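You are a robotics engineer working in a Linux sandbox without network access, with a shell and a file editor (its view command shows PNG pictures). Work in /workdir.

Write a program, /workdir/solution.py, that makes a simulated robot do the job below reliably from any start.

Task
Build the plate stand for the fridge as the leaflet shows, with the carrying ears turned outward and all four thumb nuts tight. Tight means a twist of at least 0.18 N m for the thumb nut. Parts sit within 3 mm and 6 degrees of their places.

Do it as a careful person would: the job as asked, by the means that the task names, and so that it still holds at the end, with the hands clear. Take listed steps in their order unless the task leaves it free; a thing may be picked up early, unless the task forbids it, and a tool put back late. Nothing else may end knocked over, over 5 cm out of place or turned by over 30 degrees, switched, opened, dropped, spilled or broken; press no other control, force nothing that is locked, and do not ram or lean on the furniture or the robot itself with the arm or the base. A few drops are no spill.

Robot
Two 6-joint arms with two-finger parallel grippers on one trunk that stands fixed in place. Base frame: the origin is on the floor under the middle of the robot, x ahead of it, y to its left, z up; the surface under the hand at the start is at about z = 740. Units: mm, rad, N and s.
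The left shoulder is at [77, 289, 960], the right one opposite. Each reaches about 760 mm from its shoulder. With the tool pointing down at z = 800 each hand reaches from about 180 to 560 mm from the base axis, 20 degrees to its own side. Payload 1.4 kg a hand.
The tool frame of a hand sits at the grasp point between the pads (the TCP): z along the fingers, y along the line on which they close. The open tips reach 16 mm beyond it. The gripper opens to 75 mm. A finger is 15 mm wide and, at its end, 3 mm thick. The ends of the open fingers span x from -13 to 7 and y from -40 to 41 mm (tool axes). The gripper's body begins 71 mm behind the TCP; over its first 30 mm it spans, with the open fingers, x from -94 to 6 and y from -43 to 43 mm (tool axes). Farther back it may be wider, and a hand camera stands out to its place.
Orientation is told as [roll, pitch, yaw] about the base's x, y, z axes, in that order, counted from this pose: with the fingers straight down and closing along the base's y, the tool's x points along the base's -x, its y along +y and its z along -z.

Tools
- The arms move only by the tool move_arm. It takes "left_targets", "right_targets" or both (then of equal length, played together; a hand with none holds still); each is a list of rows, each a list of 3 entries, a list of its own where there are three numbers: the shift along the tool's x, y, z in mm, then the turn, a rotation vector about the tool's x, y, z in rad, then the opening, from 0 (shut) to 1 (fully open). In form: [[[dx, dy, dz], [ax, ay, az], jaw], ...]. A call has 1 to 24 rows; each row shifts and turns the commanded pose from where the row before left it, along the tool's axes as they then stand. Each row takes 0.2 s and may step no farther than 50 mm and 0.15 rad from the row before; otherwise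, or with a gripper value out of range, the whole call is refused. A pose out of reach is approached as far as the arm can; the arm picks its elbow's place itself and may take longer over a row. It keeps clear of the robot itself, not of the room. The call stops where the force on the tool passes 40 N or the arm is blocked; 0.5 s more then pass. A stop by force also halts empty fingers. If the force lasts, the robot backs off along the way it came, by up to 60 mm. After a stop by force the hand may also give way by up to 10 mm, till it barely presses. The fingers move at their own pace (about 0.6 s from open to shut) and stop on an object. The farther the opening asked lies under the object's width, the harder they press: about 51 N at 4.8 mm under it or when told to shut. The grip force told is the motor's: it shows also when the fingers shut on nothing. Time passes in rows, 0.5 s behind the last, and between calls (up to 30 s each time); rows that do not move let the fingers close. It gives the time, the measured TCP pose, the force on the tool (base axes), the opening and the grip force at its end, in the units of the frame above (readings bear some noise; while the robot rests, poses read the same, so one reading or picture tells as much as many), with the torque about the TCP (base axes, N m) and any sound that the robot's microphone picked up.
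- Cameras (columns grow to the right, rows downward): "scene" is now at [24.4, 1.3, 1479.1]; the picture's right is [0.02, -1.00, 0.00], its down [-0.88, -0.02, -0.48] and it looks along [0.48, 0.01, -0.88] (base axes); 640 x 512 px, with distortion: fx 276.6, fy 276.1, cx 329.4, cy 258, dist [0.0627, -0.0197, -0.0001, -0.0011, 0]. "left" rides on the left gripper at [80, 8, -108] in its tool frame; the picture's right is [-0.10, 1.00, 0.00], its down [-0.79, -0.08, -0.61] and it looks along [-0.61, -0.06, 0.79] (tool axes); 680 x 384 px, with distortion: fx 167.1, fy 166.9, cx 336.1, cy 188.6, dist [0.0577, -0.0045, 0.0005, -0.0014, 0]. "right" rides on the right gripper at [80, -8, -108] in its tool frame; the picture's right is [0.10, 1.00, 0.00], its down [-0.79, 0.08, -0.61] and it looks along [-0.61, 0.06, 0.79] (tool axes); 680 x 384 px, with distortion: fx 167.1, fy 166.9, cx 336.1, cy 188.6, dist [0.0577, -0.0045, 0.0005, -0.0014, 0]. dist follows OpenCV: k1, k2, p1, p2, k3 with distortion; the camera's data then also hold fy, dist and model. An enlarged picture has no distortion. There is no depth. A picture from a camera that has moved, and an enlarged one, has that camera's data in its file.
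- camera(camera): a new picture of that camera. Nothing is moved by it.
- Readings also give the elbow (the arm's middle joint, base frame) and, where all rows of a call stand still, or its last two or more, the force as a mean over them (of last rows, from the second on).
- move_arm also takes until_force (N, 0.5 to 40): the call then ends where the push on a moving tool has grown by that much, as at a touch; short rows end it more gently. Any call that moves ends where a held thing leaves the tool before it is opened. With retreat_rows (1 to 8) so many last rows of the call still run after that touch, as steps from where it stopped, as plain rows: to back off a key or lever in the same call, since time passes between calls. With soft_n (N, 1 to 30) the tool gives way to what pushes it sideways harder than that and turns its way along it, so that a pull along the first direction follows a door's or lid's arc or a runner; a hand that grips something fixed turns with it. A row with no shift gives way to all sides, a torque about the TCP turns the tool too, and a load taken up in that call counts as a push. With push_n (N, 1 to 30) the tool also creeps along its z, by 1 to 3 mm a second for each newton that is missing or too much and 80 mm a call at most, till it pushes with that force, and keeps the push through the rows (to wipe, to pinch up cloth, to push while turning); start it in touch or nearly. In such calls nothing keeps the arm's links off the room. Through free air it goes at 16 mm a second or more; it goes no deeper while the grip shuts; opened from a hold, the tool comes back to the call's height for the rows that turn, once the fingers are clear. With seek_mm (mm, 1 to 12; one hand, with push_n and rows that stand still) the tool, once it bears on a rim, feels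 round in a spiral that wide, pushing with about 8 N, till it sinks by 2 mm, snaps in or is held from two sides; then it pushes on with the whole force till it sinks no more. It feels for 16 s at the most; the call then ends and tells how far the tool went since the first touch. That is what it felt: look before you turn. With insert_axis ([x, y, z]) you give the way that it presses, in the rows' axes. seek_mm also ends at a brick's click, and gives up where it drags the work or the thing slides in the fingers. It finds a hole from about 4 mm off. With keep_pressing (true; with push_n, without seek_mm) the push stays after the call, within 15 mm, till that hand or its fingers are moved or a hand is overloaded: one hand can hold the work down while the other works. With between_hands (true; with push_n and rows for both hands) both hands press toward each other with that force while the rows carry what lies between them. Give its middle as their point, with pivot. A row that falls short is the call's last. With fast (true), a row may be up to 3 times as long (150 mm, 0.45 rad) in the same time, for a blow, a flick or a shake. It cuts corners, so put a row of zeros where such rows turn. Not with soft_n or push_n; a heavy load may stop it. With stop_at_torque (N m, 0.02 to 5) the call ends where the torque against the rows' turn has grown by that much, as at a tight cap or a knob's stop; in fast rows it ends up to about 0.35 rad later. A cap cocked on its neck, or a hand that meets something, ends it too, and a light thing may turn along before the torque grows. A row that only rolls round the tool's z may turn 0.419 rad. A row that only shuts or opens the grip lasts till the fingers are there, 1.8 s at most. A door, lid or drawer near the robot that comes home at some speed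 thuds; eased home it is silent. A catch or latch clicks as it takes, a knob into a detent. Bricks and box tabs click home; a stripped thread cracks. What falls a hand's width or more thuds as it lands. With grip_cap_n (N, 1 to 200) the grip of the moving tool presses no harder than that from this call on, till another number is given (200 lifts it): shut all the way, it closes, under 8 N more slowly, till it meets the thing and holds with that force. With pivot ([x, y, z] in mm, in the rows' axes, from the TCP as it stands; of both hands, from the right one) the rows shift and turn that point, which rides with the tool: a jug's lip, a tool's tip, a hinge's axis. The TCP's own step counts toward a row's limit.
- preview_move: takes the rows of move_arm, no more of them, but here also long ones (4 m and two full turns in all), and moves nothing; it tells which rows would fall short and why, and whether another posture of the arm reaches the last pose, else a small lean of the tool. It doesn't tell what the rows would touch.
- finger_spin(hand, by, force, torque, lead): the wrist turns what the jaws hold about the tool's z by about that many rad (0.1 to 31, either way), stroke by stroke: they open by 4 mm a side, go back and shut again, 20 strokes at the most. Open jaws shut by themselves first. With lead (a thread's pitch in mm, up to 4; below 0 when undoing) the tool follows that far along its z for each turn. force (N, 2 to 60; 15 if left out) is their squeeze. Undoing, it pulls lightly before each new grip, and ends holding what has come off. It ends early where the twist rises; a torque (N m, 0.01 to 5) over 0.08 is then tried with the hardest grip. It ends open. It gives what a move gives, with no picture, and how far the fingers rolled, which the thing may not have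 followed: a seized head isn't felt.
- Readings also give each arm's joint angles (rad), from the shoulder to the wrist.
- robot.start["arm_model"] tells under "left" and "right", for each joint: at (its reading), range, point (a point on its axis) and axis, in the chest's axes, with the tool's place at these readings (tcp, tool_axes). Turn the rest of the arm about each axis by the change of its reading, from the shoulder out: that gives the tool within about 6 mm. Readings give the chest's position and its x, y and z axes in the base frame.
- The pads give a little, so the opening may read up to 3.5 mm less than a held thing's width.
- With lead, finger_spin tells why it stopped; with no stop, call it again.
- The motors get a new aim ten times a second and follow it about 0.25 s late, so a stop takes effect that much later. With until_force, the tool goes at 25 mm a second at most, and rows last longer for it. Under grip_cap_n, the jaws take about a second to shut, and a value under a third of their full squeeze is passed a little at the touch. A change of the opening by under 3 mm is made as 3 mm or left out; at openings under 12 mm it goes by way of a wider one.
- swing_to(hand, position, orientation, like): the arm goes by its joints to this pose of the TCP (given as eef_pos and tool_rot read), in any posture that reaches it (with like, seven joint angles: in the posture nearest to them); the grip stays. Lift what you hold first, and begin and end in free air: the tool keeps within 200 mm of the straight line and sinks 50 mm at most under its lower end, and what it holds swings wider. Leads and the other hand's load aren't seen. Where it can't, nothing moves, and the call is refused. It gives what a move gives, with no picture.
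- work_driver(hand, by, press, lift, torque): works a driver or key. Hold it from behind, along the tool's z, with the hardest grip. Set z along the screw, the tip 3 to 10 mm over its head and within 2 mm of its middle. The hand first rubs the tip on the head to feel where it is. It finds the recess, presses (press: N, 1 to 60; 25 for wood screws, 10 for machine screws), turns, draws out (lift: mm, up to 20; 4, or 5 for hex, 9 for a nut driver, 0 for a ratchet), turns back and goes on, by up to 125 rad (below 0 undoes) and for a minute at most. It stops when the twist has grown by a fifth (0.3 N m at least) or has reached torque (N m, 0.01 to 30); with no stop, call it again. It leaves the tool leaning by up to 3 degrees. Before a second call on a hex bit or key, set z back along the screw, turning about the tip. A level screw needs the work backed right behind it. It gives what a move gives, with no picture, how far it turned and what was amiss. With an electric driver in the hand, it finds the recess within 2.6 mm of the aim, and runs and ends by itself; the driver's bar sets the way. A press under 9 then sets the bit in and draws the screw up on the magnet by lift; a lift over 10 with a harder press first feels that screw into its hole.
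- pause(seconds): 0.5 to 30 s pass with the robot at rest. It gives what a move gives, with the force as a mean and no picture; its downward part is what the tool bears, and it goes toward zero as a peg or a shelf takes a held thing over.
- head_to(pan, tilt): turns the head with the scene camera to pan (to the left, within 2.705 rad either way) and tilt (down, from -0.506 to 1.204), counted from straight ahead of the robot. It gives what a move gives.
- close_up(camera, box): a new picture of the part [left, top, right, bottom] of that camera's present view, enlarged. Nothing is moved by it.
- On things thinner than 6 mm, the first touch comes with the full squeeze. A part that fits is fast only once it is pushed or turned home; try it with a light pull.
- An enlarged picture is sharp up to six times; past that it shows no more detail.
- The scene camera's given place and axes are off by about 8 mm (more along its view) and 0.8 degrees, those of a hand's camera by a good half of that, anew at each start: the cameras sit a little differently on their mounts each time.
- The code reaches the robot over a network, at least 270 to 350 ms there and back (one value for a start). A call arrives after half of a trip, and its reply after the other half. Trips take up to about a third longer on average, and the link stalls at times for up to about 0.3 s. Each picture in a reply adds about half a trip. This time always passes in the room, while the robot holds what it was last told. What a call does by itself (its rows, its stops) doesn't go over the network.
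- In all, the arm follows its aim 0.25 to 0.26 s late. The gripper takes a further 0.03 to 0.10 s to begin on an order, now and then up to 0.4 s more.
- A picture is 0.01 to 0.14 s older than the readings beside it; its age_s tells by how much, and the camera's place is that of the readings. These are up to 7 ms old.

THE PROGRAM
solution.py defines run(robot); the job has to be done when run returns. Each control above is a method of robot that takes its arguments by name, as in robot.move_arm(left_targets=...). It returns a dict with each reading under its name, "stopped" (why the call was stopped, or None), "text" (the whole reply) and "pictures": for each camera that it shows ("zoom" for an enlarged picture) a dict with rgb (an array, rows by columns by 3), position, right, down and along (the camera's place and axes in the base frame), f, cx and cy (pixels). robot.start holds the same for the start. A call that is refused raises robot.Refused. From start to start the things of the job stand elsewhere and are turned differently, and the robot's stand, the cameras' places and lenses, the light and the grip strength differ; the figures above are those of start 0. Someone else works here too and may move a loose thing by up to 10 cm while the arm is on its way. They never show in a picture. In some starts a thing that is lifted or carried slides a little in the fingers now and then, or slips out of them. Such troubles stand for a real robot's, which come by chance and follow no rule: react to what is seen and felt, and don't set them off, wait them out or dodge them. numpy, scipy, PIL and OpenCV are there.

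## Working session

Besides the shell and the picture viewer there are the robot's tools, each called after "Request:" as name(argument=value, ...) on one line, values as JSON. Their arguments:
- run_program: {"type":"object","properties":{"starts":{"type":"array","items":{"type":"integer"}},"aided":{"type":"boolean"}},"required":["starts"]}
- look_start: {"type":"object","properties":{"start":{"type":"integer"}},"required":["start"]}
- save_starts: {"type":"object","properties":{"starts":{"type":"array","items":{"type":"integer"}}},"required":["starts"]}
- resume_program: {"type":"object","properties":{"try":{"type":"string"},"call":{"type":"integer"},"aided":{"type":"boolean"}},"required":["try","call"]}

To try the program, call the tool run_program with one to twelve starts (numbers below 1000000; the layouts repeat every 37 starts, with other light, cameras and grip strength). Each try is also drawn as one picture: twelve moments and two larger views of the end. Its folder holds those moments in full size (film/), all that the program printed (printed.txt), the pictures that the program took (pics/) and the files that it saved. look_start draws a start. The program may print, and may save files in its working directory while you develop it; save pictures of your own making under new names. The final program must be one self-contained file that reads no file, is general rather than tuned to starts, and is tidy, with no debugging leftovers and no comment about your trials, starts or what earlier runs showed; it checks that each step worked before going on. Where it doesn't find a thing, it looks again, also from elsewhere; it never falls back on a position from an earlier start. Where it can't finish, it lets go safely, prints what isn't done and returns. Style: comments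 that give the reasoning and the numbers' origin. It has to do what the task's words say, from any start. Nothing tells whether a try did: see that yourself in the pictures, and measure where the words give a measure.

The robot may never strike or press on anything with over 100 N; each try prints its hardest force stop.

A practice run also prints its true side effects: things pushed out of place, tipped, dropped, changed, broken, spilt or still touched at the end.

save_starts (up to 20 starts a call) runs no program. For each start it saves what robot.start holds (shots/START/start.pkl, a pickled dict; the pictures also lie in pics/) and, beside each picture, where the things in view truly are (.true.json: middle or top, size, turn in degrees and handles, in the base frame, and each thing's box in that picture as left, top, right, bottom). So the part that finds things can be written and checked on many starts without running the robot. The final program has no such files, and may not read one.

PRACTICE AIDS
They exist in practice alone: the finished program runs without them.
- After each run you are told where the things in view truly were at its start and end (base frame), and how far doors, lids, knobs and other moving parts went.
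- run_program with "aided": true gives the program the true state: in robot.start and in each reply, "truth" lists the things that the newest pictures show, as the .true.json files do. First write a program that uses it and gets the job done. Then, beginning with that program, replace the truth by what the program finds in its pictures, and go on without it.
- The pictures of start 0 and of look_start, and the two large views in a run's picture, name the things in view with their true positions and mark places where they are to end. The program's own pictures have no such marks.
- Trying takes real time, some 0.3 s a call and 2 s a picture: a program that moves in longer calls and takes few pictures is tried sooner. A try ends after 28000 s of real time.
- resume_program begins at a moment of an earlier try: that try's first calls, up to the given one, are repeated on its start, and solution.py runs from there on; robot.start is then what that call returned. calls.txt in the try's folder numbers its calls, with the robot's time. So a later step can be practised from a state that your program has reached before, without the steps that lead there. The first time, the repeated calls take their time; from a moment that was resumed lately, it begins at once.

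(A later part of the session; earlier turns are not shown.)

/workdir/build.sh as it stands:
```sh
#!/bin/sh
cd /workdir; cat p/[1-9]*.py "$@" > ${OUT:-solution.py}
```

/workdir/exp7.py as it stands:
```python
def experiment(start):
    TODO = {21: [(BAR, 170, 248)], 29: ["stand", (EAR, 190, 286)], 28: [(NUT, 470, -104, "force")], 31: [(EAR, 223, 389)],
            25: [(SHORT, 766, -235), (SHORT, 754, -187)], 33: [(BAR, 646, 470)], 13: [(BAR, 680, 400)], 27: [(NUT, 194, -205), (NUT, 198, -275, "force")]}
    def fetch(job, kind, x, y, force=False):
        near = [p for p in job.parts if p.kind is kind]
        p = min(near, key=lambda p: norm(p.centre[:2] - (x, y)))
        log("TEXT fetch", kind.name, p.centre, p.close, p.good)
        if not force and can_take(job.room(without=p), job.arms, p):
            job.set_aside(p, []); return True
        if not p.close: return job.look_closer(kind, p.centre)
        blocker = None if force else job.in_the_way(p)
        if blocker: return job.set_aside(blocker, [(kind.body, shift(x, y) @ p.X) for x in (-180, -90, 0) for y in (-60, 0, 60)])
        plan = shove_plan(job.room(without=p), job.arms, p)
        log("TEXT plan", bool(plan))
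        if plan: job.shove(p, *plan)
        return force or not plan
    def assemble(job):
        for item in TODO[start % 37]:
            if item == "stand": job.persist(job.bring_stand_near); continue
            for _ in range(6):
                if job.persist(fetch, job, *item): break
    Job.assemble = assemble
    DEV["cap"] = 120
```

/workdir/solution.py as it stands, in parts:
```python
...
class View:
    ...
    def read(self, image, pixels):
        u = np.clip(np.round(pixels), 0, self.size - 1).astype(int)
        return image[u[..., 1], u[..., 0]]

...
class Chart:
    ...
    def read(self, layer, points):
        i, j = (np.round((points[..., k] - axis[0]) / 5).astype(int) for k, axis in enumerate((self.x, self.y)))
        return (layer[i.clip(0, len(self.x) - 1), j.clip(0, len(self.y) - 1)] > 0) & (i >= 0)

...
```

```bash
cd /workdir; sed -n 283,555p p/80_job.py
```

```text
    def bring_stand_near(self):
        """Carries the base to where every nut can be reached from straight above."""
        while overreach(self.arms, self.cal.stand()) > 8:
            here = self.cal.stand()
            for goal, blockers in itertools.islice(stand_goals(self.chart, self.parts, self.arms, here), 30):
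                plan = carry_plan(self.chart, [p.thing for p in self.parts if p not in blockers], self.group, self.arms, here, goal)
                if plan:
                    break
            else:
                # With fewer parts about, there may be a way later on.
                return
            # Next to the finished stand, a part may be out of any hand's way.
            built = [(STAND.body, goal)] + [(kind.body, goal @ Y) for kind, places in STEPS for Y in places]
            blockers += [p for p in self.parts if norm(p.centre - goal[:3, 3]) < 330 and p not in blockers
                         and not can_take(Room(self.chart, built), self.arms, p) and can_take(self.room(without=p), self.arms, p)]
            if blockers:
                self.set_aside(blockers[0], [(STAND.body, X) for X in carried(here, goal, 0, (0.5, 1))])
            else:
                self.carry_stand(goal, *plan)
                self.survey()

    def carry_stand(self, goal, lift, holds):
        for arm, (hold, before, _) in holds.items():
            self.go(arm, self.cal.stand() @ before, 22)
            stand = self.see_stand(arm)
            self.approach(arm, stand @ hold)
            self.rig.set_jaws({arm: 0})
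            if not 5 < arm.opening < 11:
                raise Trouble("a hand has missed its rod")
        here = self.cal.stand()
        rows = max(norm((goal - here)[:3, 3]), 130 * angle_between(here, goal)) / 9
        up = eased(lift / 8)
        way = np.array([*(shift(z=s * lift) @ here for s in up), *carried(here, goal, lift, eased(rows)),
                        *(shift(z=(1 - s) * lift) @ goal for s in up)])
        try:
            self.rig.follow({arm: arm.solve(way @ hold) for arm, (hold, _, _) in holds.items()})
        except Trouble:
            # Stopped on the way: it is set down where it is.
            poses = [arm.pose @ inv(hold) for arm, (hold, _, _) in holds.items()]
            x, y, z = np.mean(poses, axis=0)[:3, 3]
            goal = shift(x, y, TABLE) @ turn(2, yaw_of(sum(poses)))
            way = np.array([shift(z=(1 - s) * (z - TABLE)) @ goal for s in up])
            self.rig.follow({arm: arm.solve(way @ hold) for arm, (hold, _, _) in holds.items()})
        finally:
            self.cal.move_stand(goal, 15)
            for arm, (_, _, after) in holds.items():
                arm.way_out = goal @ after
        self.rig.set_jaws({arm: 22 for arm in holds})
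        for arm in holds:
            self.straight(arm, arm.way_out)
            self.travel(arm, park_pose(arm))

    # ---- parts

    def choose(self, kind, places):
        """The loose part of a kind that is easiest to bring to one of the places, the arm for it, and the way on."""
        options = []
        for part in self.parts:
            if part.kind is kind:
                room = self.room(without=part)
                options.append((part, room, {arm: takes(room, arm, part, kind.grips).cost for arm in self.arms}))
        options = [o for o in options if np.isfinite(list(o[2].values())).any()]
        options.sort(key=lambda o: np.min(list(o[2].values())) + 3 * (1 - o[0].good))
        best = np.inf, None
        for part, room, take in options:
            onward = Onward(room, self.arms, kind, self.cal.stand(), places)
            if min((take[arm] + onward.cost[arm]).min() for arm in self.arms) > Onward.EASY:
                onward.allow_stops(self.shelves(kind))
            for arm in self.arms:
                if (take[arm] + onward.cost[arm]).min() < best[0]:
                    best = (take[arm] + onward.cost[arm]).min(), (part, arm, onward)
            if best[0] < Onward.EASY + Onward.STOP:
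                break
        return best[1]

    def shelves(self, kind):
        """Places on the stand where a part can be put down for the other hand: for nuts, the upper bars."""
        bars = [Y for k, Y in self.seated if k is BAR and Y[2, 3] > LOWER_BARS + 10]
        return [Part(kind, self.cal.stand() @ Y @ shift(z=11)) for Y in bars if kind is NUT]

    def pick(self, arm, part, onward):
        """Takes a part by the grip that costs least, with `onward` counted in for each."""
        grips, tried = part.kind.grips, []
        for _ in range(5):
            take = takes(self.room(without=part), arm, part, grips, tried=tried)
            g = (take.cost + onward).argmin()
            if np.isinf(take.cost[g] + onward[g]):
                raise Trouble(f"the {part.kind.name} can't be taken as it lies")
            plan, opening = take[g], grips[g].span + 14
            if tried and apart(plan["before"], arm.pose) < 30:
                break
            self.go(arm, plan["before"], opening)
            self.failed.append(plan["tool"])
            if not behind_plate(arm, arm.pose, part.centre):
                self.see_part(arm, part)
            tried.append(self.failed.pop())
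        else:
            raise Trouble(f"the {part.kind.name} looks different from each side")
        arm.jaw = opening
        self.failed.append(plan["tool"])
        part.close = self.surveyed = False
        self.approach(arm, plan["tool"])
        self.rig.set_jaws({arm: 0})
        self.parts.remove(part)
        self.has_taken(arm, part, grips[g], plan["tool"])
        arm.way_out = shift(z=LIFT) @ plan["tool"]
        self.straight(arm, arm.way_out, 10)
        self.see_hold(arm)
        self.failed.pop()

    def has_taken(self, arm, part, grip, aimed):
        """Notes how a part is held: the jaws centre it and set it square, but leave the hand's other errors."""
        arm.part, arm.grip = part, grip
        arm.hold = grip.held @ twist(untwist(inv(aimed) @ arm.pose) * [1, 0, 1, 0, 1, 0])
        # One that is taken askew may not be free to turn till it is lifted.
        self.check_hold(arm, grip.span - grip.width)

    def hand_over(self, giver, onward):
        """Passes a part to the other hand in the air; that turns it over if need be."""
        taker, part = self.rig.other(giver), giver.part
        X, grip, hold = meeting(self.chart, self.stand_things() + self.loose(), giver, onward)
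        self.go(giver, X @ giver.hold)
        giver.way_out = None
        self.see_hold(giver)
        X = giver.pose @ inv(giver.hold)
        self.travel(taker, X @ hold @ shift(z=-BACK), grip.width + 14)
        for back in (25, 0):
            view = self.rig.look(taker, put(X, part.kind.corners), 130)
            fit = find_in_air(view, part.kind, X, hand_at(giver.pose, giver.opening))
            if fit.good < LIKELY:
                raise Trouble(f"the {taker.side} hand doesn't see the {part.kind.name} that is held out")
            X = fit.X
            self.straight(taker, X @ hold @ shift(z=-back), 8, free=back > 0)
        self.rig.set_jaws({taker: 0})
        self.has_taken(taker, part, grip, X @ hold)
        taker.way_out = None
        self.let_go(giver, giver.pose @ shift(z=-BACK))
        self.see_hold(taker)

    def let_go(self, arm, before):
        part, opening = arm.part, arm.grip.width + 9
        self.rig.set_jaws({arm: opening})
        arm.part, arm.way_out = None, before
        self.straight(arm, before, 12)
        return part

    def best_stop(self, arm, stops):
        """How to put the held part on the stop that costs least, of some (spot, cost from there); or None."""
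        room, grip, best = self.room(), arm.grip.as_held(arm.hold), (np.inf, None)
        for spot, rest in stops:
            down = takes(room, arm, spot, [grip], letting_go=True)
            if down.cost[0] + rest < best[0]:
                best = down.cost[0] + rest, down[0]
        return best[1]

    def put_down(self, arm, stops):
        plan = self.best_stop(arm, stops)
        if plan is None:
            raise Trouble(f"there is no place to put the {arm.part.kind.name} down")
        self.go(arm, shift(z=LIFT) @ plan["tool"])
        self.see_hold(arm)
        T = plan["part"] @ arm.grip.release @ arm.hold
        self.straight(arm, shift(z=6) @ T, 10, free=True)
        # A millimetre too deep, so that it surely stands; the arm gives.
        self.straight(arm, shift(z=-1) @ T, 4)
        part = self.let_go(arm, plan["before"] @ inv(plan["tool"]) @ T)
        self.parts.append(Part(part.kind, plan["part"]))

    def set_aside(self, part, keep_free):
        """Puts a part that is in the way somewhere else."""
        room = self.room(without=part)
        places = spots(Room(self.chart, self.stand_things() + self.loose() + keep_free), part.kind, 30)
        options = []
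        for arm in self.arms:
            onward = np.min([takes(room, arm, place, part.kind.grips, True).cost for place in places], axis=0)
            options.append(((takes(room, arm, part, part.kind.grips).cost + onward).min(), arm, onward))
        _, arm, onward = min(options, key=lambda o: o[0])
        self.pick(arm, part, onward)
        self.put_down(arm, [(place, 0.0) for place in places])

    def shove(self, part, arm, poses, way, dragging):
        """Shifts a part along the table, and finds it again."""
        self.go(arm, poses[0], SHOVE_GAP)
        self.failed.append(poses[1])
        self.straight(arm, poses[1], 10)
        part.X, part.good, part.close, self.surveyed = shift(*way) @ part.X, LIKELY, False, False
        arm.way_out = shift(z=BACK) @ poses[1]
        # The rows that stand still give a drag the time to bear on the part.
        path = np.vstack([[arm.q] * 6, arm.sweep(arm.solve(np.array(poses[2:-1])))])
        self.rig.follow({arm: path}, **({"push_n": 7} if dragging else {}))
        arm.in_step = False
        self.straight(arm, poses[-1])
        self.look_closer(part.kind, part.centre)

    def in_the_way(self, part):
        """A loose part that can be taken, and has to go before this one can; or None."""
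        def free(p, without):
            return can_take(Room(self.chart, self.stand_things() + [q.thing for q in self.parts if q not in without]), self.arms, p)

        near = sorted((p for p in self.parts if 0 < norm(p.centre - part.centre) < 280), key=lambda p: norm(p.centre - part.centre))
        if not free(part, [part, *near]):
            return None
        for p in near[::-1]:
            if free(part, [part, *(q for q in near if q is not p)]):
                near.remove(p)
        return next((p for p in near if free(p, [p])), None)

    def make_available(self, kind):
        """When no part of a kind can be taken: looks closer at one, clears the way to one, shifts one, or looks for more."""
        if not self.surveyed:
            return self.survey()
        stuck = [part for part in self.parts if part.kind is kind]
        for part in stuck:
            if not part.close and not any(norm(part.centre - place) < 20 for place in self.searched):
                self.searched.append(part.centre)
                return self.look_closer(kind, part.centre)
        for part in stuck:
            blocker = self.in_the_way(part)
            if blocker:
                return self.set_aside(blocker, [(part.kind.body, shift(x, y) @ part.X) for x in (-180, -90, 0) for y in (-60, 0, 60)])
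        for part in stuck:
            # A sleeve that stands would only topple, or be forced against its peg.
            lies = np.ptp(put(part.X, kind.corners)[:, 2]) < 50
            plan = part.close and lies and shove_plan(self.room(without=part), self.arms, part)
            if plan:
                return self.shove(part, *plan)
        if sum(part.close for part in stuck) == self.wanted[kind] or not self.hunt(kind):
            self.ghosts, self.searched = [], []
            for part in stuck:
                part.close = False
            raise Trouble(f"no {kind.name} can be found and taken")

    def advance(self, kind, places):
        """Brings one part to one of the open places, or a stop nearer to it."""
        if self.started is not None:
            return self.screw_anew()
        places = self.open_places(kind, places)
        if not places:
            return None
        self.bring_stand_near()
        chosen = self.choose(kind, places)
        if chosen is None:
            return self.make_available(kind)
        part, arm, onward = chosen
        self.pick(arm, part, onward.cost[arm])
        for _ in range(2):
            room, grip = self.room(), arm.grip.as_held(arm.hold)
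            way = min((fits(room, arm, kind, self.cal.stand(), place, [grip]) for place in places), key=lambda way: way.cost[0])
            if way.cost[0] < 3 * Onward.EASY:
                self.failed.append(way[0]["part"] @ arm.hold)
                self.seat(arm, way[0])
                return self.failed.pop()
            onward.allow_stops(self.shelves(kind))
            if not self.best_stop(arm, onward.stops):
                onward.add_stops(arm, grip)
            if self.best_stop(arm, onward.stops):
                break
            self.hand_over(arm, onward.in_one_hand[self.rig.other(arm)])
            arm = self.rig.other(arm)
        self.put_down(arm, onward.stops)

    def feel_down(self, arm, X, radius):
        """Lowers the held part to X and circles there, so that its holes find the rods if it bears on them."""
        swing = radius / ROD_X * (len(arm.part.kind.holes) > 1)
        poses = [shift(z=z) @ X for z in (7, 4, 2)]
        for k, size in enumerate(np.interp(range(15), (0, 4, 11, 14), (0.3, 1, 1, 0))):
            aside = radius * size * np.array([np.cos(k), np.sin(k)])
            poses.append(shift(*aside) @ X @ turn(2, 0.7 * swing * size * np.sin(1.5 * k)))
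        path = arm.solve(np.array(poses) @ arm.hold)
        if np.isnan(path).any():
            raise Trouble(f"the {arm.side} hand's way is out of reach")
        self.rig.follow({arm: path})
```

```bash
cd /workdir; cat t_smoke.py | head -40; cat L.sh; grep -n "589\|rolled" t_*.py | head
```

```text
from dev import *
def mock(j,run):
    pic=loadpic(sorted(glob.glob(f'runs/{run}/pics/*zoom.png'))[-1]); r=j.rig
    def setq(arm,q):
        T=forward(arm.sign,q); r.state[arm.side+'_eef_pos']=T[:3,3]; r.state[arm.side+'_tool_rot']=Rotation.from_matrix((T@DOWN)[:3,:3]).as_euler('xyz'); r.state[arm.side+'_joint angles']=np.insert(q,2,0); arm.aim=q
    def follow(paths,free=0,**k):
        for arm,p in paths.items(): assert np.isfinite(p).all(); setq(arm,p[-1]); print('   move',arm.side,arm.pose[:3,3].round())
    r.follow=follow; r.get_in_step=lambda a:0; r.snap=lambda *a:pic
    return j
j=mock(loadjob('runs/026_start25/st/107.pkl'),'026_start25'); j.failed=getattr(j,'failed',[])
t=time.time(); p=[p for p in j.parts+j.ghosts if p.kind is SHORT and abs(p.centre[0]-655)<10][0]
print([(q.kind.name,q.centre.round(),q.good,q.close) for q in j.parts if q.kind is SHORT])
print('choose',j.choose(SHORT,j.open_places(*STEPS[1])),time.time()-t)
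j.look_closer(SHORT,p.centre); print(time.time()-t,[(q.centre.round(),q.good,q.close) for q in j.parts if q.kind is SHORT])
j.see_stand=lambda *a,**k:j.cal.stand()
print(j.height_in_stand(j.arms[0],EAR,STEPS[5][1][0]),time.time()-t)
j.searched=[(x,y,TABLE) for x in (200,345) for y in np.arange(-480,481,160)]; j.searched=[np.array(s) for s in j.searched]
print(j.hunt(SHORT),time.time()-t)
#!/bin/sh
# compact log: L.sh run_dir [pattern]
grep -E "${2:-PICK|part |hold |feel|holes off|SEATED|TROUBLE|TEXT|REFUSED|RECOVER|PUT_DOWN|SET_ASIDE|HUNT|HAND_OVER|END}" runs/$1/log.txt | sed -E 's/np.float(32|64)//g; s/array//g; s/ +/ /g; s/\[ /[/g' | cut -c1-${W:-190}
```

```bash
cd /workdir; sed -i 's/27: \[(NUT, 194, -205), (NUT, 198, -275, "force")\]/27: [(NUT, 194, -205), (BAR, 589, 382)]/' exp7.py; ./build.sh devrun.py exp7.py; python -c "import ast;ast.parse(open('solution.py').read())"; cp -r p p_bak7
```

```text
(no output)
```

Request:
run_program(starts=[58,68,50,64])

```text
start 58: the program ran to its end; ended at 227 s after 54 calls; force stops 0; side effects: none; picture: runs/029_start58/film.png
truly, at the start (base frame, mm): plate stand base middle [404.0, 25.0, 836.0], turned -92.0 degrees; plate ring middle [238.0, -222.0, 755.0], turned -95.0 degrees; plate bar middle [170.0, 248.0, 751.0], turned 89.0 degrees; plate bar middle [376.0, 318.0, 762.0], turned -91.0 degrees; plate bar middle [430.0, 317.0, 762.0], turned -91.0 degrees; plate bar middle [561.0, 350.0, 746.0], turned 87.0 degrees; carrying ear middle [238.0, 392.0, 764.0], turned -91.0 degrees; carrying ear middle [264.0, 223.0, 764.0], turned 89.0 degrees; short sleeve middle [568.0, -140.0, 769.0], turned 173.0 degrees; long sleeve middle [485.0, -199.0, 787.0], turned -90.0 degrees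; short sleeve middle [481.0, -139.0, 769.0], turned 178.0 degrees; long sleeve middle [485.0, -253.0, 787.0], turned -90.0 degrees; short sleeve middle [511.0, -87.0, 769.0], turned -156.0 degrees; long sleeve middle [485.0, -307.0, 787.0], turned -90.0 degrees; short sleeve middle [569.0, -363.0, 769.0], turned -118.0 degrees; long sleeve middle [485.0, -361.0, 787.0], turned -90.0 degrees
truly, at the end (base frame, mm): plate stand base middle [404.0, 25.0, 836.0], turned -92.0 degrees; plate ring middle [238.0, -222.0, 755.0], turned -95.0 degrees; plate bar middle [166.0, 228.0, 746.0], turned 89.0 degrees; plate bar middle [376.0, 318.0, 762.0], turned -91.0 degrees; plate bar middle [430.0, 317.0, 762.0], turned -91.0 degrees; plate bar middle [561.0, 350.0, 746.0], turned 87.0 degrees; carrying ear middle [235.0, 393.0, 764.0], turned -91.0 degrees; carrying ear middle [264.0, 223.0, 764.0], turned 89.0 degrees; short sleeve middle [568.0, -140.0, 769.0], turned 173.0 degrees; long sleeve middle [485.0, -199.0, 787.0], turned -90.0 degrees; short sleeve middle [481.0, -139.0, 769.0], turned 178.0 degrees; long sleeve middle [485.0, -253.0, 787.0], turned -90.0 degrees; short sleeve middle [511.0, -87.0, 769.0], turned -156.0 degrees; long sleeve middle [485.0, -307.0, 787.0], turned -90.0 degrees; short sleeve middle [569.0, -363.0, 769.0], turned -118.0 degrees; long sleeve middle [485.0, -361.0, 787.0], turned -90.0 degrees
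Not finished, as the bar can't be taken as it lies. Still to fit: 1 x ring, 4 x short sleeve, 2 x bar, 4 x long sleeve, 2 x bar, 2 x ear, 4 x thumb nut.

start 68: the program ran to its end; ended at 137 s after 48 calls; force stops 0; side effects: none; picture: runs/029_start68/film.png
truly, at the start (base frame, mm): plate stand base middle [409.0, 34.0, 836.0], turned -83.0 degrees; plate ring middle [237.0, -234.0, 755.0], turned -13.0 degrees; plate bar middle [353.0, 364.0, 762.0], turned -79.0 degrees; plate bar middle [406.0, 374.0, 762.0], turned -79.0 degrees; plate bar middle [459.0, 385.0, 762.0], turned -79.0 degrees; plate bar middle [512.0, 396.0, 762.0], turned -79.0 degrees; carrying ear middle [223.0, 389.0, 762.0], turned 100.0 degrees; carrying ear middle [290.0, 239.0, 763.0], turned 154.0 degrees; short sleeve middle [609.0, -235.0, 769.0], turned -55.0 degrees; long sleeve middle [485.0, -199.0, 787.0], turned -90.0 degrees; short sleeve middle [540.0, -112.0, 769.0], turned 68.0 degrees; long sleeve middle [485.0, -253.0, 787.0], turned -90.0 degrees; short sleeve middle [590.0, -278.0, 769.0], turned 98.0 degrees; long sleeve middle [485.0, -307.0, 787.0], turned -90.0 degrees; short sleeve middle [449.0, -349.0, 777.0], turned 135.0 degrees; long sleeve middle [485.0, -361.0, 787.0], turned -90.0 degrees
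truly, at the end (base frame, mm): plate stand base middle [409.0, 34.0, 836.0], turned -83.0 degrees; plate ring middle [237.0, -234.0, 755.0], turned -13.0 degrees; plate bar middle [353.0, 364.0, 762.0], turned -79.0 degrees; plate bar middle [406.0, 374.0, 762.0], turned -79.0 degrees; plate bar middle [459.0, 385.0, 762.0], turned -79.0 degrees; plate bar middle [512.0, 396.0, 762.0], turned -79.0 degrees; carrying ear middle [265.0, -72.0, 748.0], turned 121.0 degrees; carrying ear middle [290.0, 239.0, 763.0], turned 154.0 degrees; short sleeve middle [609.0, -235.0, 769.0], turned -55.0 degrees; long sleeve middle [485.0, -199.0, 787.0], turned -90.0 degrees; short sleeve middle [540.0, -112.0, 769.0], turned 68.0 degrees; long sleeve middle [485.0, -253.0, 787.0], turned -90.0 degrees; short sleeve middle [590.0, -278.0, 769.0], turned 98.0 degrees; long sleeve middle [485.0, -307.0, 787.0], turned -90.0 degrees; short sleeve middle [449.0, -349.0, 777.0], turned 135.0 degrees; long sleeve middle [485.0, -361.0, 787.0], turned -90.0 degrees
The plate stand is built, and its four thumb nuts are tight.

start 50: the program ran to its end; ended at 302 s after 84 calls; force stops 0; side effects: none; picture: runs/029_start50/film.png
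truly, at the start (base frame, mm): plate stand base middle [441.0, 54.0, 836.0], turned 162.0 degrees; plate ring middle [347.0, -223.0, 755.0], turned -2.0 degrees; plate bar middle [464.0, 387.0, 762.0], turned -85.0 degrees; plate bar middle [518.0, 391.0, 762.0], turned -85.0 degrees; plate bar middle [572.0, 396.0, 762.0], turned -85.0 degrees; plate bar middle [707.0, 448.0, 746.0], turned 120.0 degrees; carrying ear middle [393.0, 373.0, 764.0], turned -59.0 degrees; carrying ear middle [378.0, 223.0, 753.0], turned -157.0 degrees; short sleeve middle [656.0, -100.0, 769.0], turned -170.0 degrees; long sleeve middle [585.0, -149.0, 787.0], turned -90.0 degrees; short sleeve middle [636.0, -47.0, 769.0], turned 96.0 degrees; long sleeve middle [585.0, -203.0, 787.0], turned -90.0 degrees; short sleeve middle [544.0, -257.0, 777.0], turned -62.0 degrees; long sleeve middle [585.0, -257.0, 787.0], turned -90.0 degrees; short sleeve middle [525.0, -311.0, 777.0], turned -90.0 degrees; long sleeve middle [585.0, -311.0, 787.0], turned -90.0 degrees
truly, at the end (base frame, mm): plate stand base middle [441.0, 54.0, 836.0], turned 162.0 degrees; plate ring middle [347.0, -223.0, 755.0], turned -2.0 degrees; plate bar middle [464.0, 387.0, 762.0], turned -85.0 degrees; plate bar middle [518.0, 391.0, 762.0], turned -85.0 degrees; plate bar middle [270.0, 396.0, 746.0], turned 90.0 degrees; plate bar middle [710.0, 450.0, 746.0], turned 119.0 degrees; carrying ear middle [393.0, 373.0, 764.0], turned -59.0 degrees; carrying ear middle [378.0, 223.0, 753.0], turned -157.0 degrees; short sleeve middle [656.0, -100.0, 769.0], turned -170.0 degrees; long sleeve middle [585.0, -149.0, 787.0], turned -90.0 degrees; short sleeve middle [636.0, -47.0, 769.0], turned 96.0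 degrees; long sleeve middle [585.0, -203.0, 787.0], turned -90.0 degrees; short sleeve middle [544.0, -257.0, 777.0], turned -62.0 degrees; long sleeve middle [585.0, -257.0, 787.0], turned -90.0 degrees; short sleeve middle [525.0, -311.0, 777.0], turned -90.0 degrees; long sleeve middle [585.0, -311.0, 787.0], turned -90.0 degrees
Not finished, as the bar can't be taken as it lies. Still to fit: 1 x ring, 4 x short sleeve, 2 x bar, 4 x long sleeve, 2 x bar, 2 x ear, 4 x thumb nut.

start 64: the program ran to its end; ended at 275 s after 59 calls; force stops 0; side effects: none; picture: runs/029_start64/film.png
truly, at the start (base frame, mm): plate stand base middle [363.0, -6.0, 836.0], turned -94.0 degrees; plate ring middle [234.0, -370.0, 755.0], turned -96.0 degrees; plate bar middle [366.0, 343.0, 762.0], turned -87.0 degrees; plate bar middle [419.0, 346.0, 762.0], turned -87.0 degrees; plate bar middle [473.0, 349.0, 762.0], turned -87.0 degrees; plate bar middle [589.0, 382.0, 756.0], turned -56.0 degrees; carrying ear middle [262.0, 426.0, 764.0], turned -100.0 degrees; carrying ear middle [284.0, 266.0, 764.0], turned -87.0 degrees; short sleeve middle [547.0, -137.0, 769.0], turned 155.0 degrees; long sleeve middle [485.0, -199.0, 787.0], turned -90.0 degrees; short sleeve middle [525.0, -193.0, 769.0], turned -93.0 degrees; long sleeve middle [485.0, -253.0, 787.0], turned -90.0 degrees; short sleeve middle [452.0, -290.0, 777.0], turned -172.0 degrees; long sleeve middle [485.0, -307.0, 787.0], turned -90.0 degrees; short sleeve middle [595.0, -275.0, 769.0], turned 67.0 degrees; long sleeve middle [485.0, -361.0, 787.0], turned -90.0 degrees
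truly, at the end (base frame, mm): plate stand base middle [363.0, -6.0, 836.0], turned -94.0 degrees; plate ring middle [234.0, -370.0, 755.0], turned -96.0 degrees; plate bar middle [366.0, 343.0, 762.0], turned -87.0 degrees; plate bar middle [419.0, 346.0, 762.0], turned -87.0 degrees; plate bar middle [473.0, 349.0, 762.0], turned -87.0 degrees; plate bar middle [589.0, 382.0, 756.0], turned -56.0 degrees; carrying ear middle [262.0, 426.0, 764.0], turned -100.0 degrees; carrying ear middle [284.0, 266.0, 764.0], turned -87.0 degrees; short sleeve middle [547.0, -137.0, 769.0], turned 155.0 degrees; long sleeve middle [485.0, -199.0, 787.0], turned -90.0 degrees; short sleeve middle [525.0, -193.0, 769.0], turned -93.0 degrees; long sleeve middle [485.0, -253.0, 787.0], turned -90.0 degrees; short sleeve middle [452.0, -290.0, 777.0], turned -172.0 degrees; long sleeve middle [485.0, -307.0, 787.0], turned -90.0 degrees; short sleeve middle [595.0, -275.0, 769.0], turned 67.0 degrees; long sleeve middle [485.0, -361.0, 787.0], turned -90.0 degrees
Not finished, as the bar can't be taken as it lies. Still to fit: 1 x ring, 4 x short sleeve, 2 x bar, 4 x long sleeve, 2 x bar, 2 x ear, 4 x thumb nut.
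```

```bash
cd /workdir; for s in 58 50 64; do echo == $s; W=230 ./L.sh 029_start$s "TROUBLE|CLOSER|STOCK|TEXT|PICK|part |hold |straight|END|Traceback" | sed -n '/STOCK/,$p' | head -60; done
```

```text
== 58
[28 t85] STOCK done
[28 t85] TEXT fetch bar [165.26 236.9 751.5 ] True 0.795932948589325
[28 t85] TEXT plan True
[28 t85] TEXT SHOVE True bar [165.26 236.9 751.5 ] [35. -60.62 0. ] left [165.26 236.9 758.42] [-0.26 0.45 -0.85]
[30 t99] straight [169.44 229.65 772.06] off [-4.78 2.44 3.03] 1.4 deg F [-1. -1.1 1.7]
[32 t105] straight [221.42 139.61 827.48] off [-69.37 97.44 -60.24] 11.6 deg F [5.7 -10.1 13.8]
[33 t107] TEXT swing_to time: 106.7 | left_eef_pos: [156.9, 243.1, 775.5] | left_contact_force: [0.6, -0.3, 2.7] | left_wrist_torque: [-0.13, -0.3, -0.07] | left_opening: 3.6 | left_gripper_force: 0.0 | right_eef_pos: [332.0, -395
[34 t109] TEXT move_arm time: 109.2 | left_eef_pos: [166.9, 246.0, 794.8] | left_contact_force: [3.7, -1.2, 7.2] | left_wrist_torque: [-0.31, -0.11, 0.05] | left_opening: 74.4 | left_gripper_force: 0.1 | right_eef_pos: [332.0, -39
[34 t109] TROUBLE in travel a move was stopped: stopped in row 2 (left hand): the arm was blocked (hand on the robot's body); the commanded pose is now the measured one [0.16 0.8 0.57 0.29 0.22 0.8 ]
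[39 t116] TEXT fetch bar [200.26 176.28 751.5 ] False 0.48
[39 t116] PICK left bar [200.26 176.28 751.5 ]
[39 t116] TROUBLE in pick the bar can't be taken as it lies [0.16 0.21 0.36 0.38 0.3 0.72]
[42 t116] TEXT fetch bar [200.26 176.28 751.5 ] False 0.45999999999999996
[42 t116] PICK left bar [200.26 176.28 751.5 ]
[42 t116] TROUBLE in pick the bar can't be taken as it lies [0.15 0.29 0.51 0.25 0.5 0.21]
[45 t116] TEXT fetch bar [200.26 176.28 751.5 ] False 0.43999999999999995
[45 t116] PICK left bar [200.26 176.28 751.5 ]
[45 t116] TROUBLE in pick the bar can't be taken as it lies [0. 0. 0. 0. 0. 0.]
[48 t116] TEXT fetch bar [200.26 176.28 751.5 ] False 0.41999999999999993
[48 t116] PICK left bar [200.26 176.28 751.5 ]
[48 t116] TROUBLE in pick the bar can't be taken as it lies [0.19 0.2 0.37 0.38 0.2 0.74]
[51 t116] TEXT fetch bar [200.26 176.28 751.5 ] False 0.3999999999999999
[51 t116] PICK left bar [200.26 176.28 751.5 ]
[51 t116] TROUBLE in pick the bar can't be taken as it lies [0.15 0.17 0.36 0.19 0.39 0.74]
[51 t116] TROUBLE GIVE UP the bar can't be taken as it lies
[54 t116] END cpu 149 30 pics
== 50
[25 t72] STOCK done
[25 t72] TEXT fetch bar [696.08 446.76 754.62] False 0.8151658773422241
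[25 t72] PICK left bar [696.08 446.76 754.62]
[28 t87] part bar [695.91 465.85 744.37] moved [-0.17 19.09 -10.26] tilt 2 0.39 
[28 t87] TROUBLE in pick the bar can't be taken as it lies [0.17 0.17 0.39 0.16 0.24 0.13]
[32 t97] TEXT fetch bar [695.91 465.85 744.37] True 0.8151658773422241
[32 t97] PICK left bar [695.91 465.85 744.37]
[34 t120] part bar [696.27 464.44 744.35] moved [0.36 -1.41 -0.02] tilt 2 0.30 
[35 t125] TEXT STRAYED left [0.16 24.96 -33.51 25.54 6.47 4.5 ] [-0.43 1.17 0.95 0.34 1.08 -0.77] time: 124.6 | left_eef_pos: [650.0, 515.5, 781.8] | left_contact_force: [-4.4, -2.6, 0.7] | right_eef_pos: [329.7, -402.1, 1181.5] |
[37 t127] straight [643.64 519.94 773.5 ] off [-0.46 0.37 1.51] 0.3 deg F [-3. -2.1 1.2]
[38 t129] straight [663.31 514.02 753.69] off [0.38 -0.11 7.19] 0.3 deg F [-4.7 -1.3 1.5]
[39 t132] straight [662.93 514.13 746.49] off [6.77 4.72 14.8 ] 2.1 deg F [-3.9 -1.3 2.5]
[39 t132] TROUBLE in pick the left hand doesn't get to its grip [0.27 0.17 0.25 0.15 0.3 0.23]
[40 t135] straight [618.99 527.72 799.22] off [0.1 -0.76 -8.97] 0.5 deg F [3.1 1.2 -0.1]
[45 t140] TEXT fetch bar [699.94 451.34 748.44] False 0.8177570104598999
[47 t156] CLOSER [699.94 451.34 748.44] []
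[47 t156] TEXT fetch bar [699.94 451.34 748.44] False 0.8177570104598999
[49 t159] CLOSER [699.94 451.34 748.44] []
[49 t159] TEXT fetch bar [699.94 451.34 748.44] False 0.8177570104598999
[51 t163] CLOSER [699.94 451.34 748.44] [('ba', 703, 456, 746, 1, 0.82)]
[51 t163] TEXT fetch bar [703.62 456.84 746.09] True 0.8177570104598999
[51 t163] PICK left bar [564.8 398.53 761.76]
[53 t178] part bar [564.61 400.58 765.19] moved [-0.19 2.05 3.43] tilt 2 0.92 
[54 t182] straight [565.65 391.42 803.88] off [-2.28 1.43 -2.53] 0.6 deg F [-0.1 0.7 0.8]
[55 t184] straight [564.78 398.22 776.91] off [-0.63 -0.29 -1.16] 0.6 deg F [0.9 0.5 0.7]
[57 t188] straight [564.78 398.22 801.91] off [-0.84 0.36 -6.82] 0.8 deg F [0. -0.1 -0.9]
[58 t188] hold left 23.0 good 0.99 n 164 vs grip [-2.31 0.34 -2.32 0.01 0.06 0.34] 
[61 t198] hold left 23.0 good 0.94 n 165 vs grip [-2.24 0.34 -3.52 -0.1 1.24 0.31] 
[62 t200] straight [259.66 404.79 766.28] off [1.12 1.87 -1.18] 0.2 deg F [-0.5 -0.5 1.1]
[63 t202] straight [259.66 404.79 759.28] off [-0.29 -0.21 0.2 ] 0.4 deg F [0.9 1. 3.7]
[65 t206] straight [259.64 418.37 823.84] off [1.35 1.29 0.55] 0.5 deg F [0.7 -1. -1. ]
[65 t206] TEXT fetch bar [703.62 456.84 746.09] True 0.8177570104598999
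[65 t206] PICK left bar [703.62 456.84 746.09]
[65 t206] TROUBLE in pick the bar can't be taken as it lies [0.94 0.94 0.94 0.94 0.94 0.94]
[69 t215] TEXT fetch bar [703.62 456.84 746.09] True 0.8177570104598999
[69 t215] PICK left bar [703.62 456.84 746.09]
[69 t215] TROUBLE in pick the bar can't be taken as it lies [0.29 0.27 0.69 0.34 0.45 0.44]
[72 t215] TEXT fetch bar [703.62 456.84 746.09] True 0.8177570104598999
[72 t215] PICK left bar [703.62 456.84 746.09]
[72 t215] TROUBLE in pick the bar can't be taken as it lies [0.64 0.49 0.66 0.64 0.49 0.64]
[75 t215] TEXT fetch bar [703.62 456.84 746.09] True 0.8177570104598999
[75 t215] PICK left bar [703.62 456.84 746.09]
[75 t215] TROUBLE in pick the bar can't be taken as it lies [0.64 0.46 0.66 0.64 0.47 0.64]
[78 t215] TEXT fetch bar [703.62 456.84 746.09] True 0.8177570104598999
[78 t215] PICK left bar [703.62 456.84 746.09]
[78 t215] TROUBLE in pick the bar can't be taken as it lies [0.19 0.35 0. 0. 0. 0.43]
[81 t215] TEXT fetch bar [703.62 456.84 746.09] True 0.8177570104598999
[81 t215] PICK left bar [703.62 456.84 746.09]
[81 t215] TROUBLE in pick the bar can't be taken as it lies [0. 0.46 0. 0. 0. 0. ]
[81 t215] TROUBLE GIVE UP the bar can't be taken as it lies
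[84 t215] END cpu 166 43 pics
== 64
[25 t73] STOCK done
[25 t73] TEXT fetch thumb nut [193.08 -204.68 751.61] False 0.9342089891433716
[25 t73] PICK right thumb nut [193.08 -204.68 751.61]
[27 t84] part thumb nut [178. -197.32 753.49] moved [-15.08 7.36 1.88] tilt 3 0.86 
[29 t88] part thumb nut [177.08 -196.58 754.37] moved [-0.92 0.74 0.88] tilt 5 0.83 
[30 t91] straight [189.87 -196.35 794.13] off [-0.14 -0.84 -0.41] 0.4 deg F [-0.8 1.6 0.9]
[31 t93] straight [180.35 -196.84 766.34] off [-3. 0.43 -0.59] 0.4 deg F [0.3 -0.9 2.8]
[33 t97] straight [180.35 -196.84 791.34] off [0.41 -0.26 -1.47] 0.2 deg F [-0.4 0.4 -1.2]
[34 t97] hold right 25.9 good 0.84 n 68 vs grip [2.42 -0.37 3.53 -0.1 2.04 -0.03] 
[36 t103] hold right 25.9 good 0.92 n 160 vs grip [2.9 -0.33 2.71 -0.79 4.76 -0.27] 
[37 t106] straight [379.67 -218.04 772.32] off [-1.01 -0.26 -0.28] 0.3 deg F [0.7 -0.5 -0.2]
[38 t108] straight [379.67 -218.04 765.32] off [-1.07 -0.28 -0.65] 0.2 deg F [-0.9 -0.7 2.2]
[40 t112] straight [379.56 -229.64 830.27] off [-0.55 -1.73 -2.6 ] 0.4 deg F [0. 0.2 -1. ]
[40 t112] TEXT fetch bar [585.6 384.08 748.98] False 0.6666666865348816
[40 t112] PICK left bar [585.6 384.08 748.98]
[40 t112] TROUBLE in pick the bar can't be taken as it lies [0.92 0.92 0.92 0.92 0.92 0.81]
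[44 t125] TEXT fetch bar [568.82 399.64 744.96] False 0.6606060862541199
[44 t125] PICK left bar [568.82 399.64 744.96]
[44 t125] TROUBLE in pick the bar can't be taken as it lies [0.36 0.37 0.87 0.85 0.81 0.48]
[47 t125] TEXT fetch bar [567.35 397.85 747.39] False 0.6784061193466187
[47 t125] PICK left bar [567.35 397.85 747.39]
[47 t125] TROUBLE in pick the bar can't be taken as it lies [0.29 0.23 0.42 0.28 0.41 0.37]
[50 t125] TEXT fetch bar [567.06 397.14 748.1 ] False 0.6602185368537903
[50 t125] PICK left bar [567.06 397.14 748.1 ]
[50 t125] TROUBLE in pick the bar can't be taken as it lies [0.3 0.23 0.35 0.38 0.34 0.38]
[53 t125] TEXT fetch bar [566.85 396.4 748.74] False 0.6666666865348816
[53 t125] PICK left bar [566.85 396.4 748.74]
[53 t125] TROUBLE in pick the bar can't be taken as it lies [0.27 0.22 0.24 0.36 0.38 0.41]
[56 t125] TEXT fetch bar [566.67 396.37 748.93] False 0.6545454263687134
[56 t125] PICK left bar [566.67 396.37 748.93]
[56 t125] TROUBLE in pick the bar can't be taken as it lies [0.29 0.21 0.35 0.32 0.38 0.38]
[56 t125] TROUBLE GIVE UP the bar can't be taken as it lies
[59 t125] END cpu 208 33 pics
```

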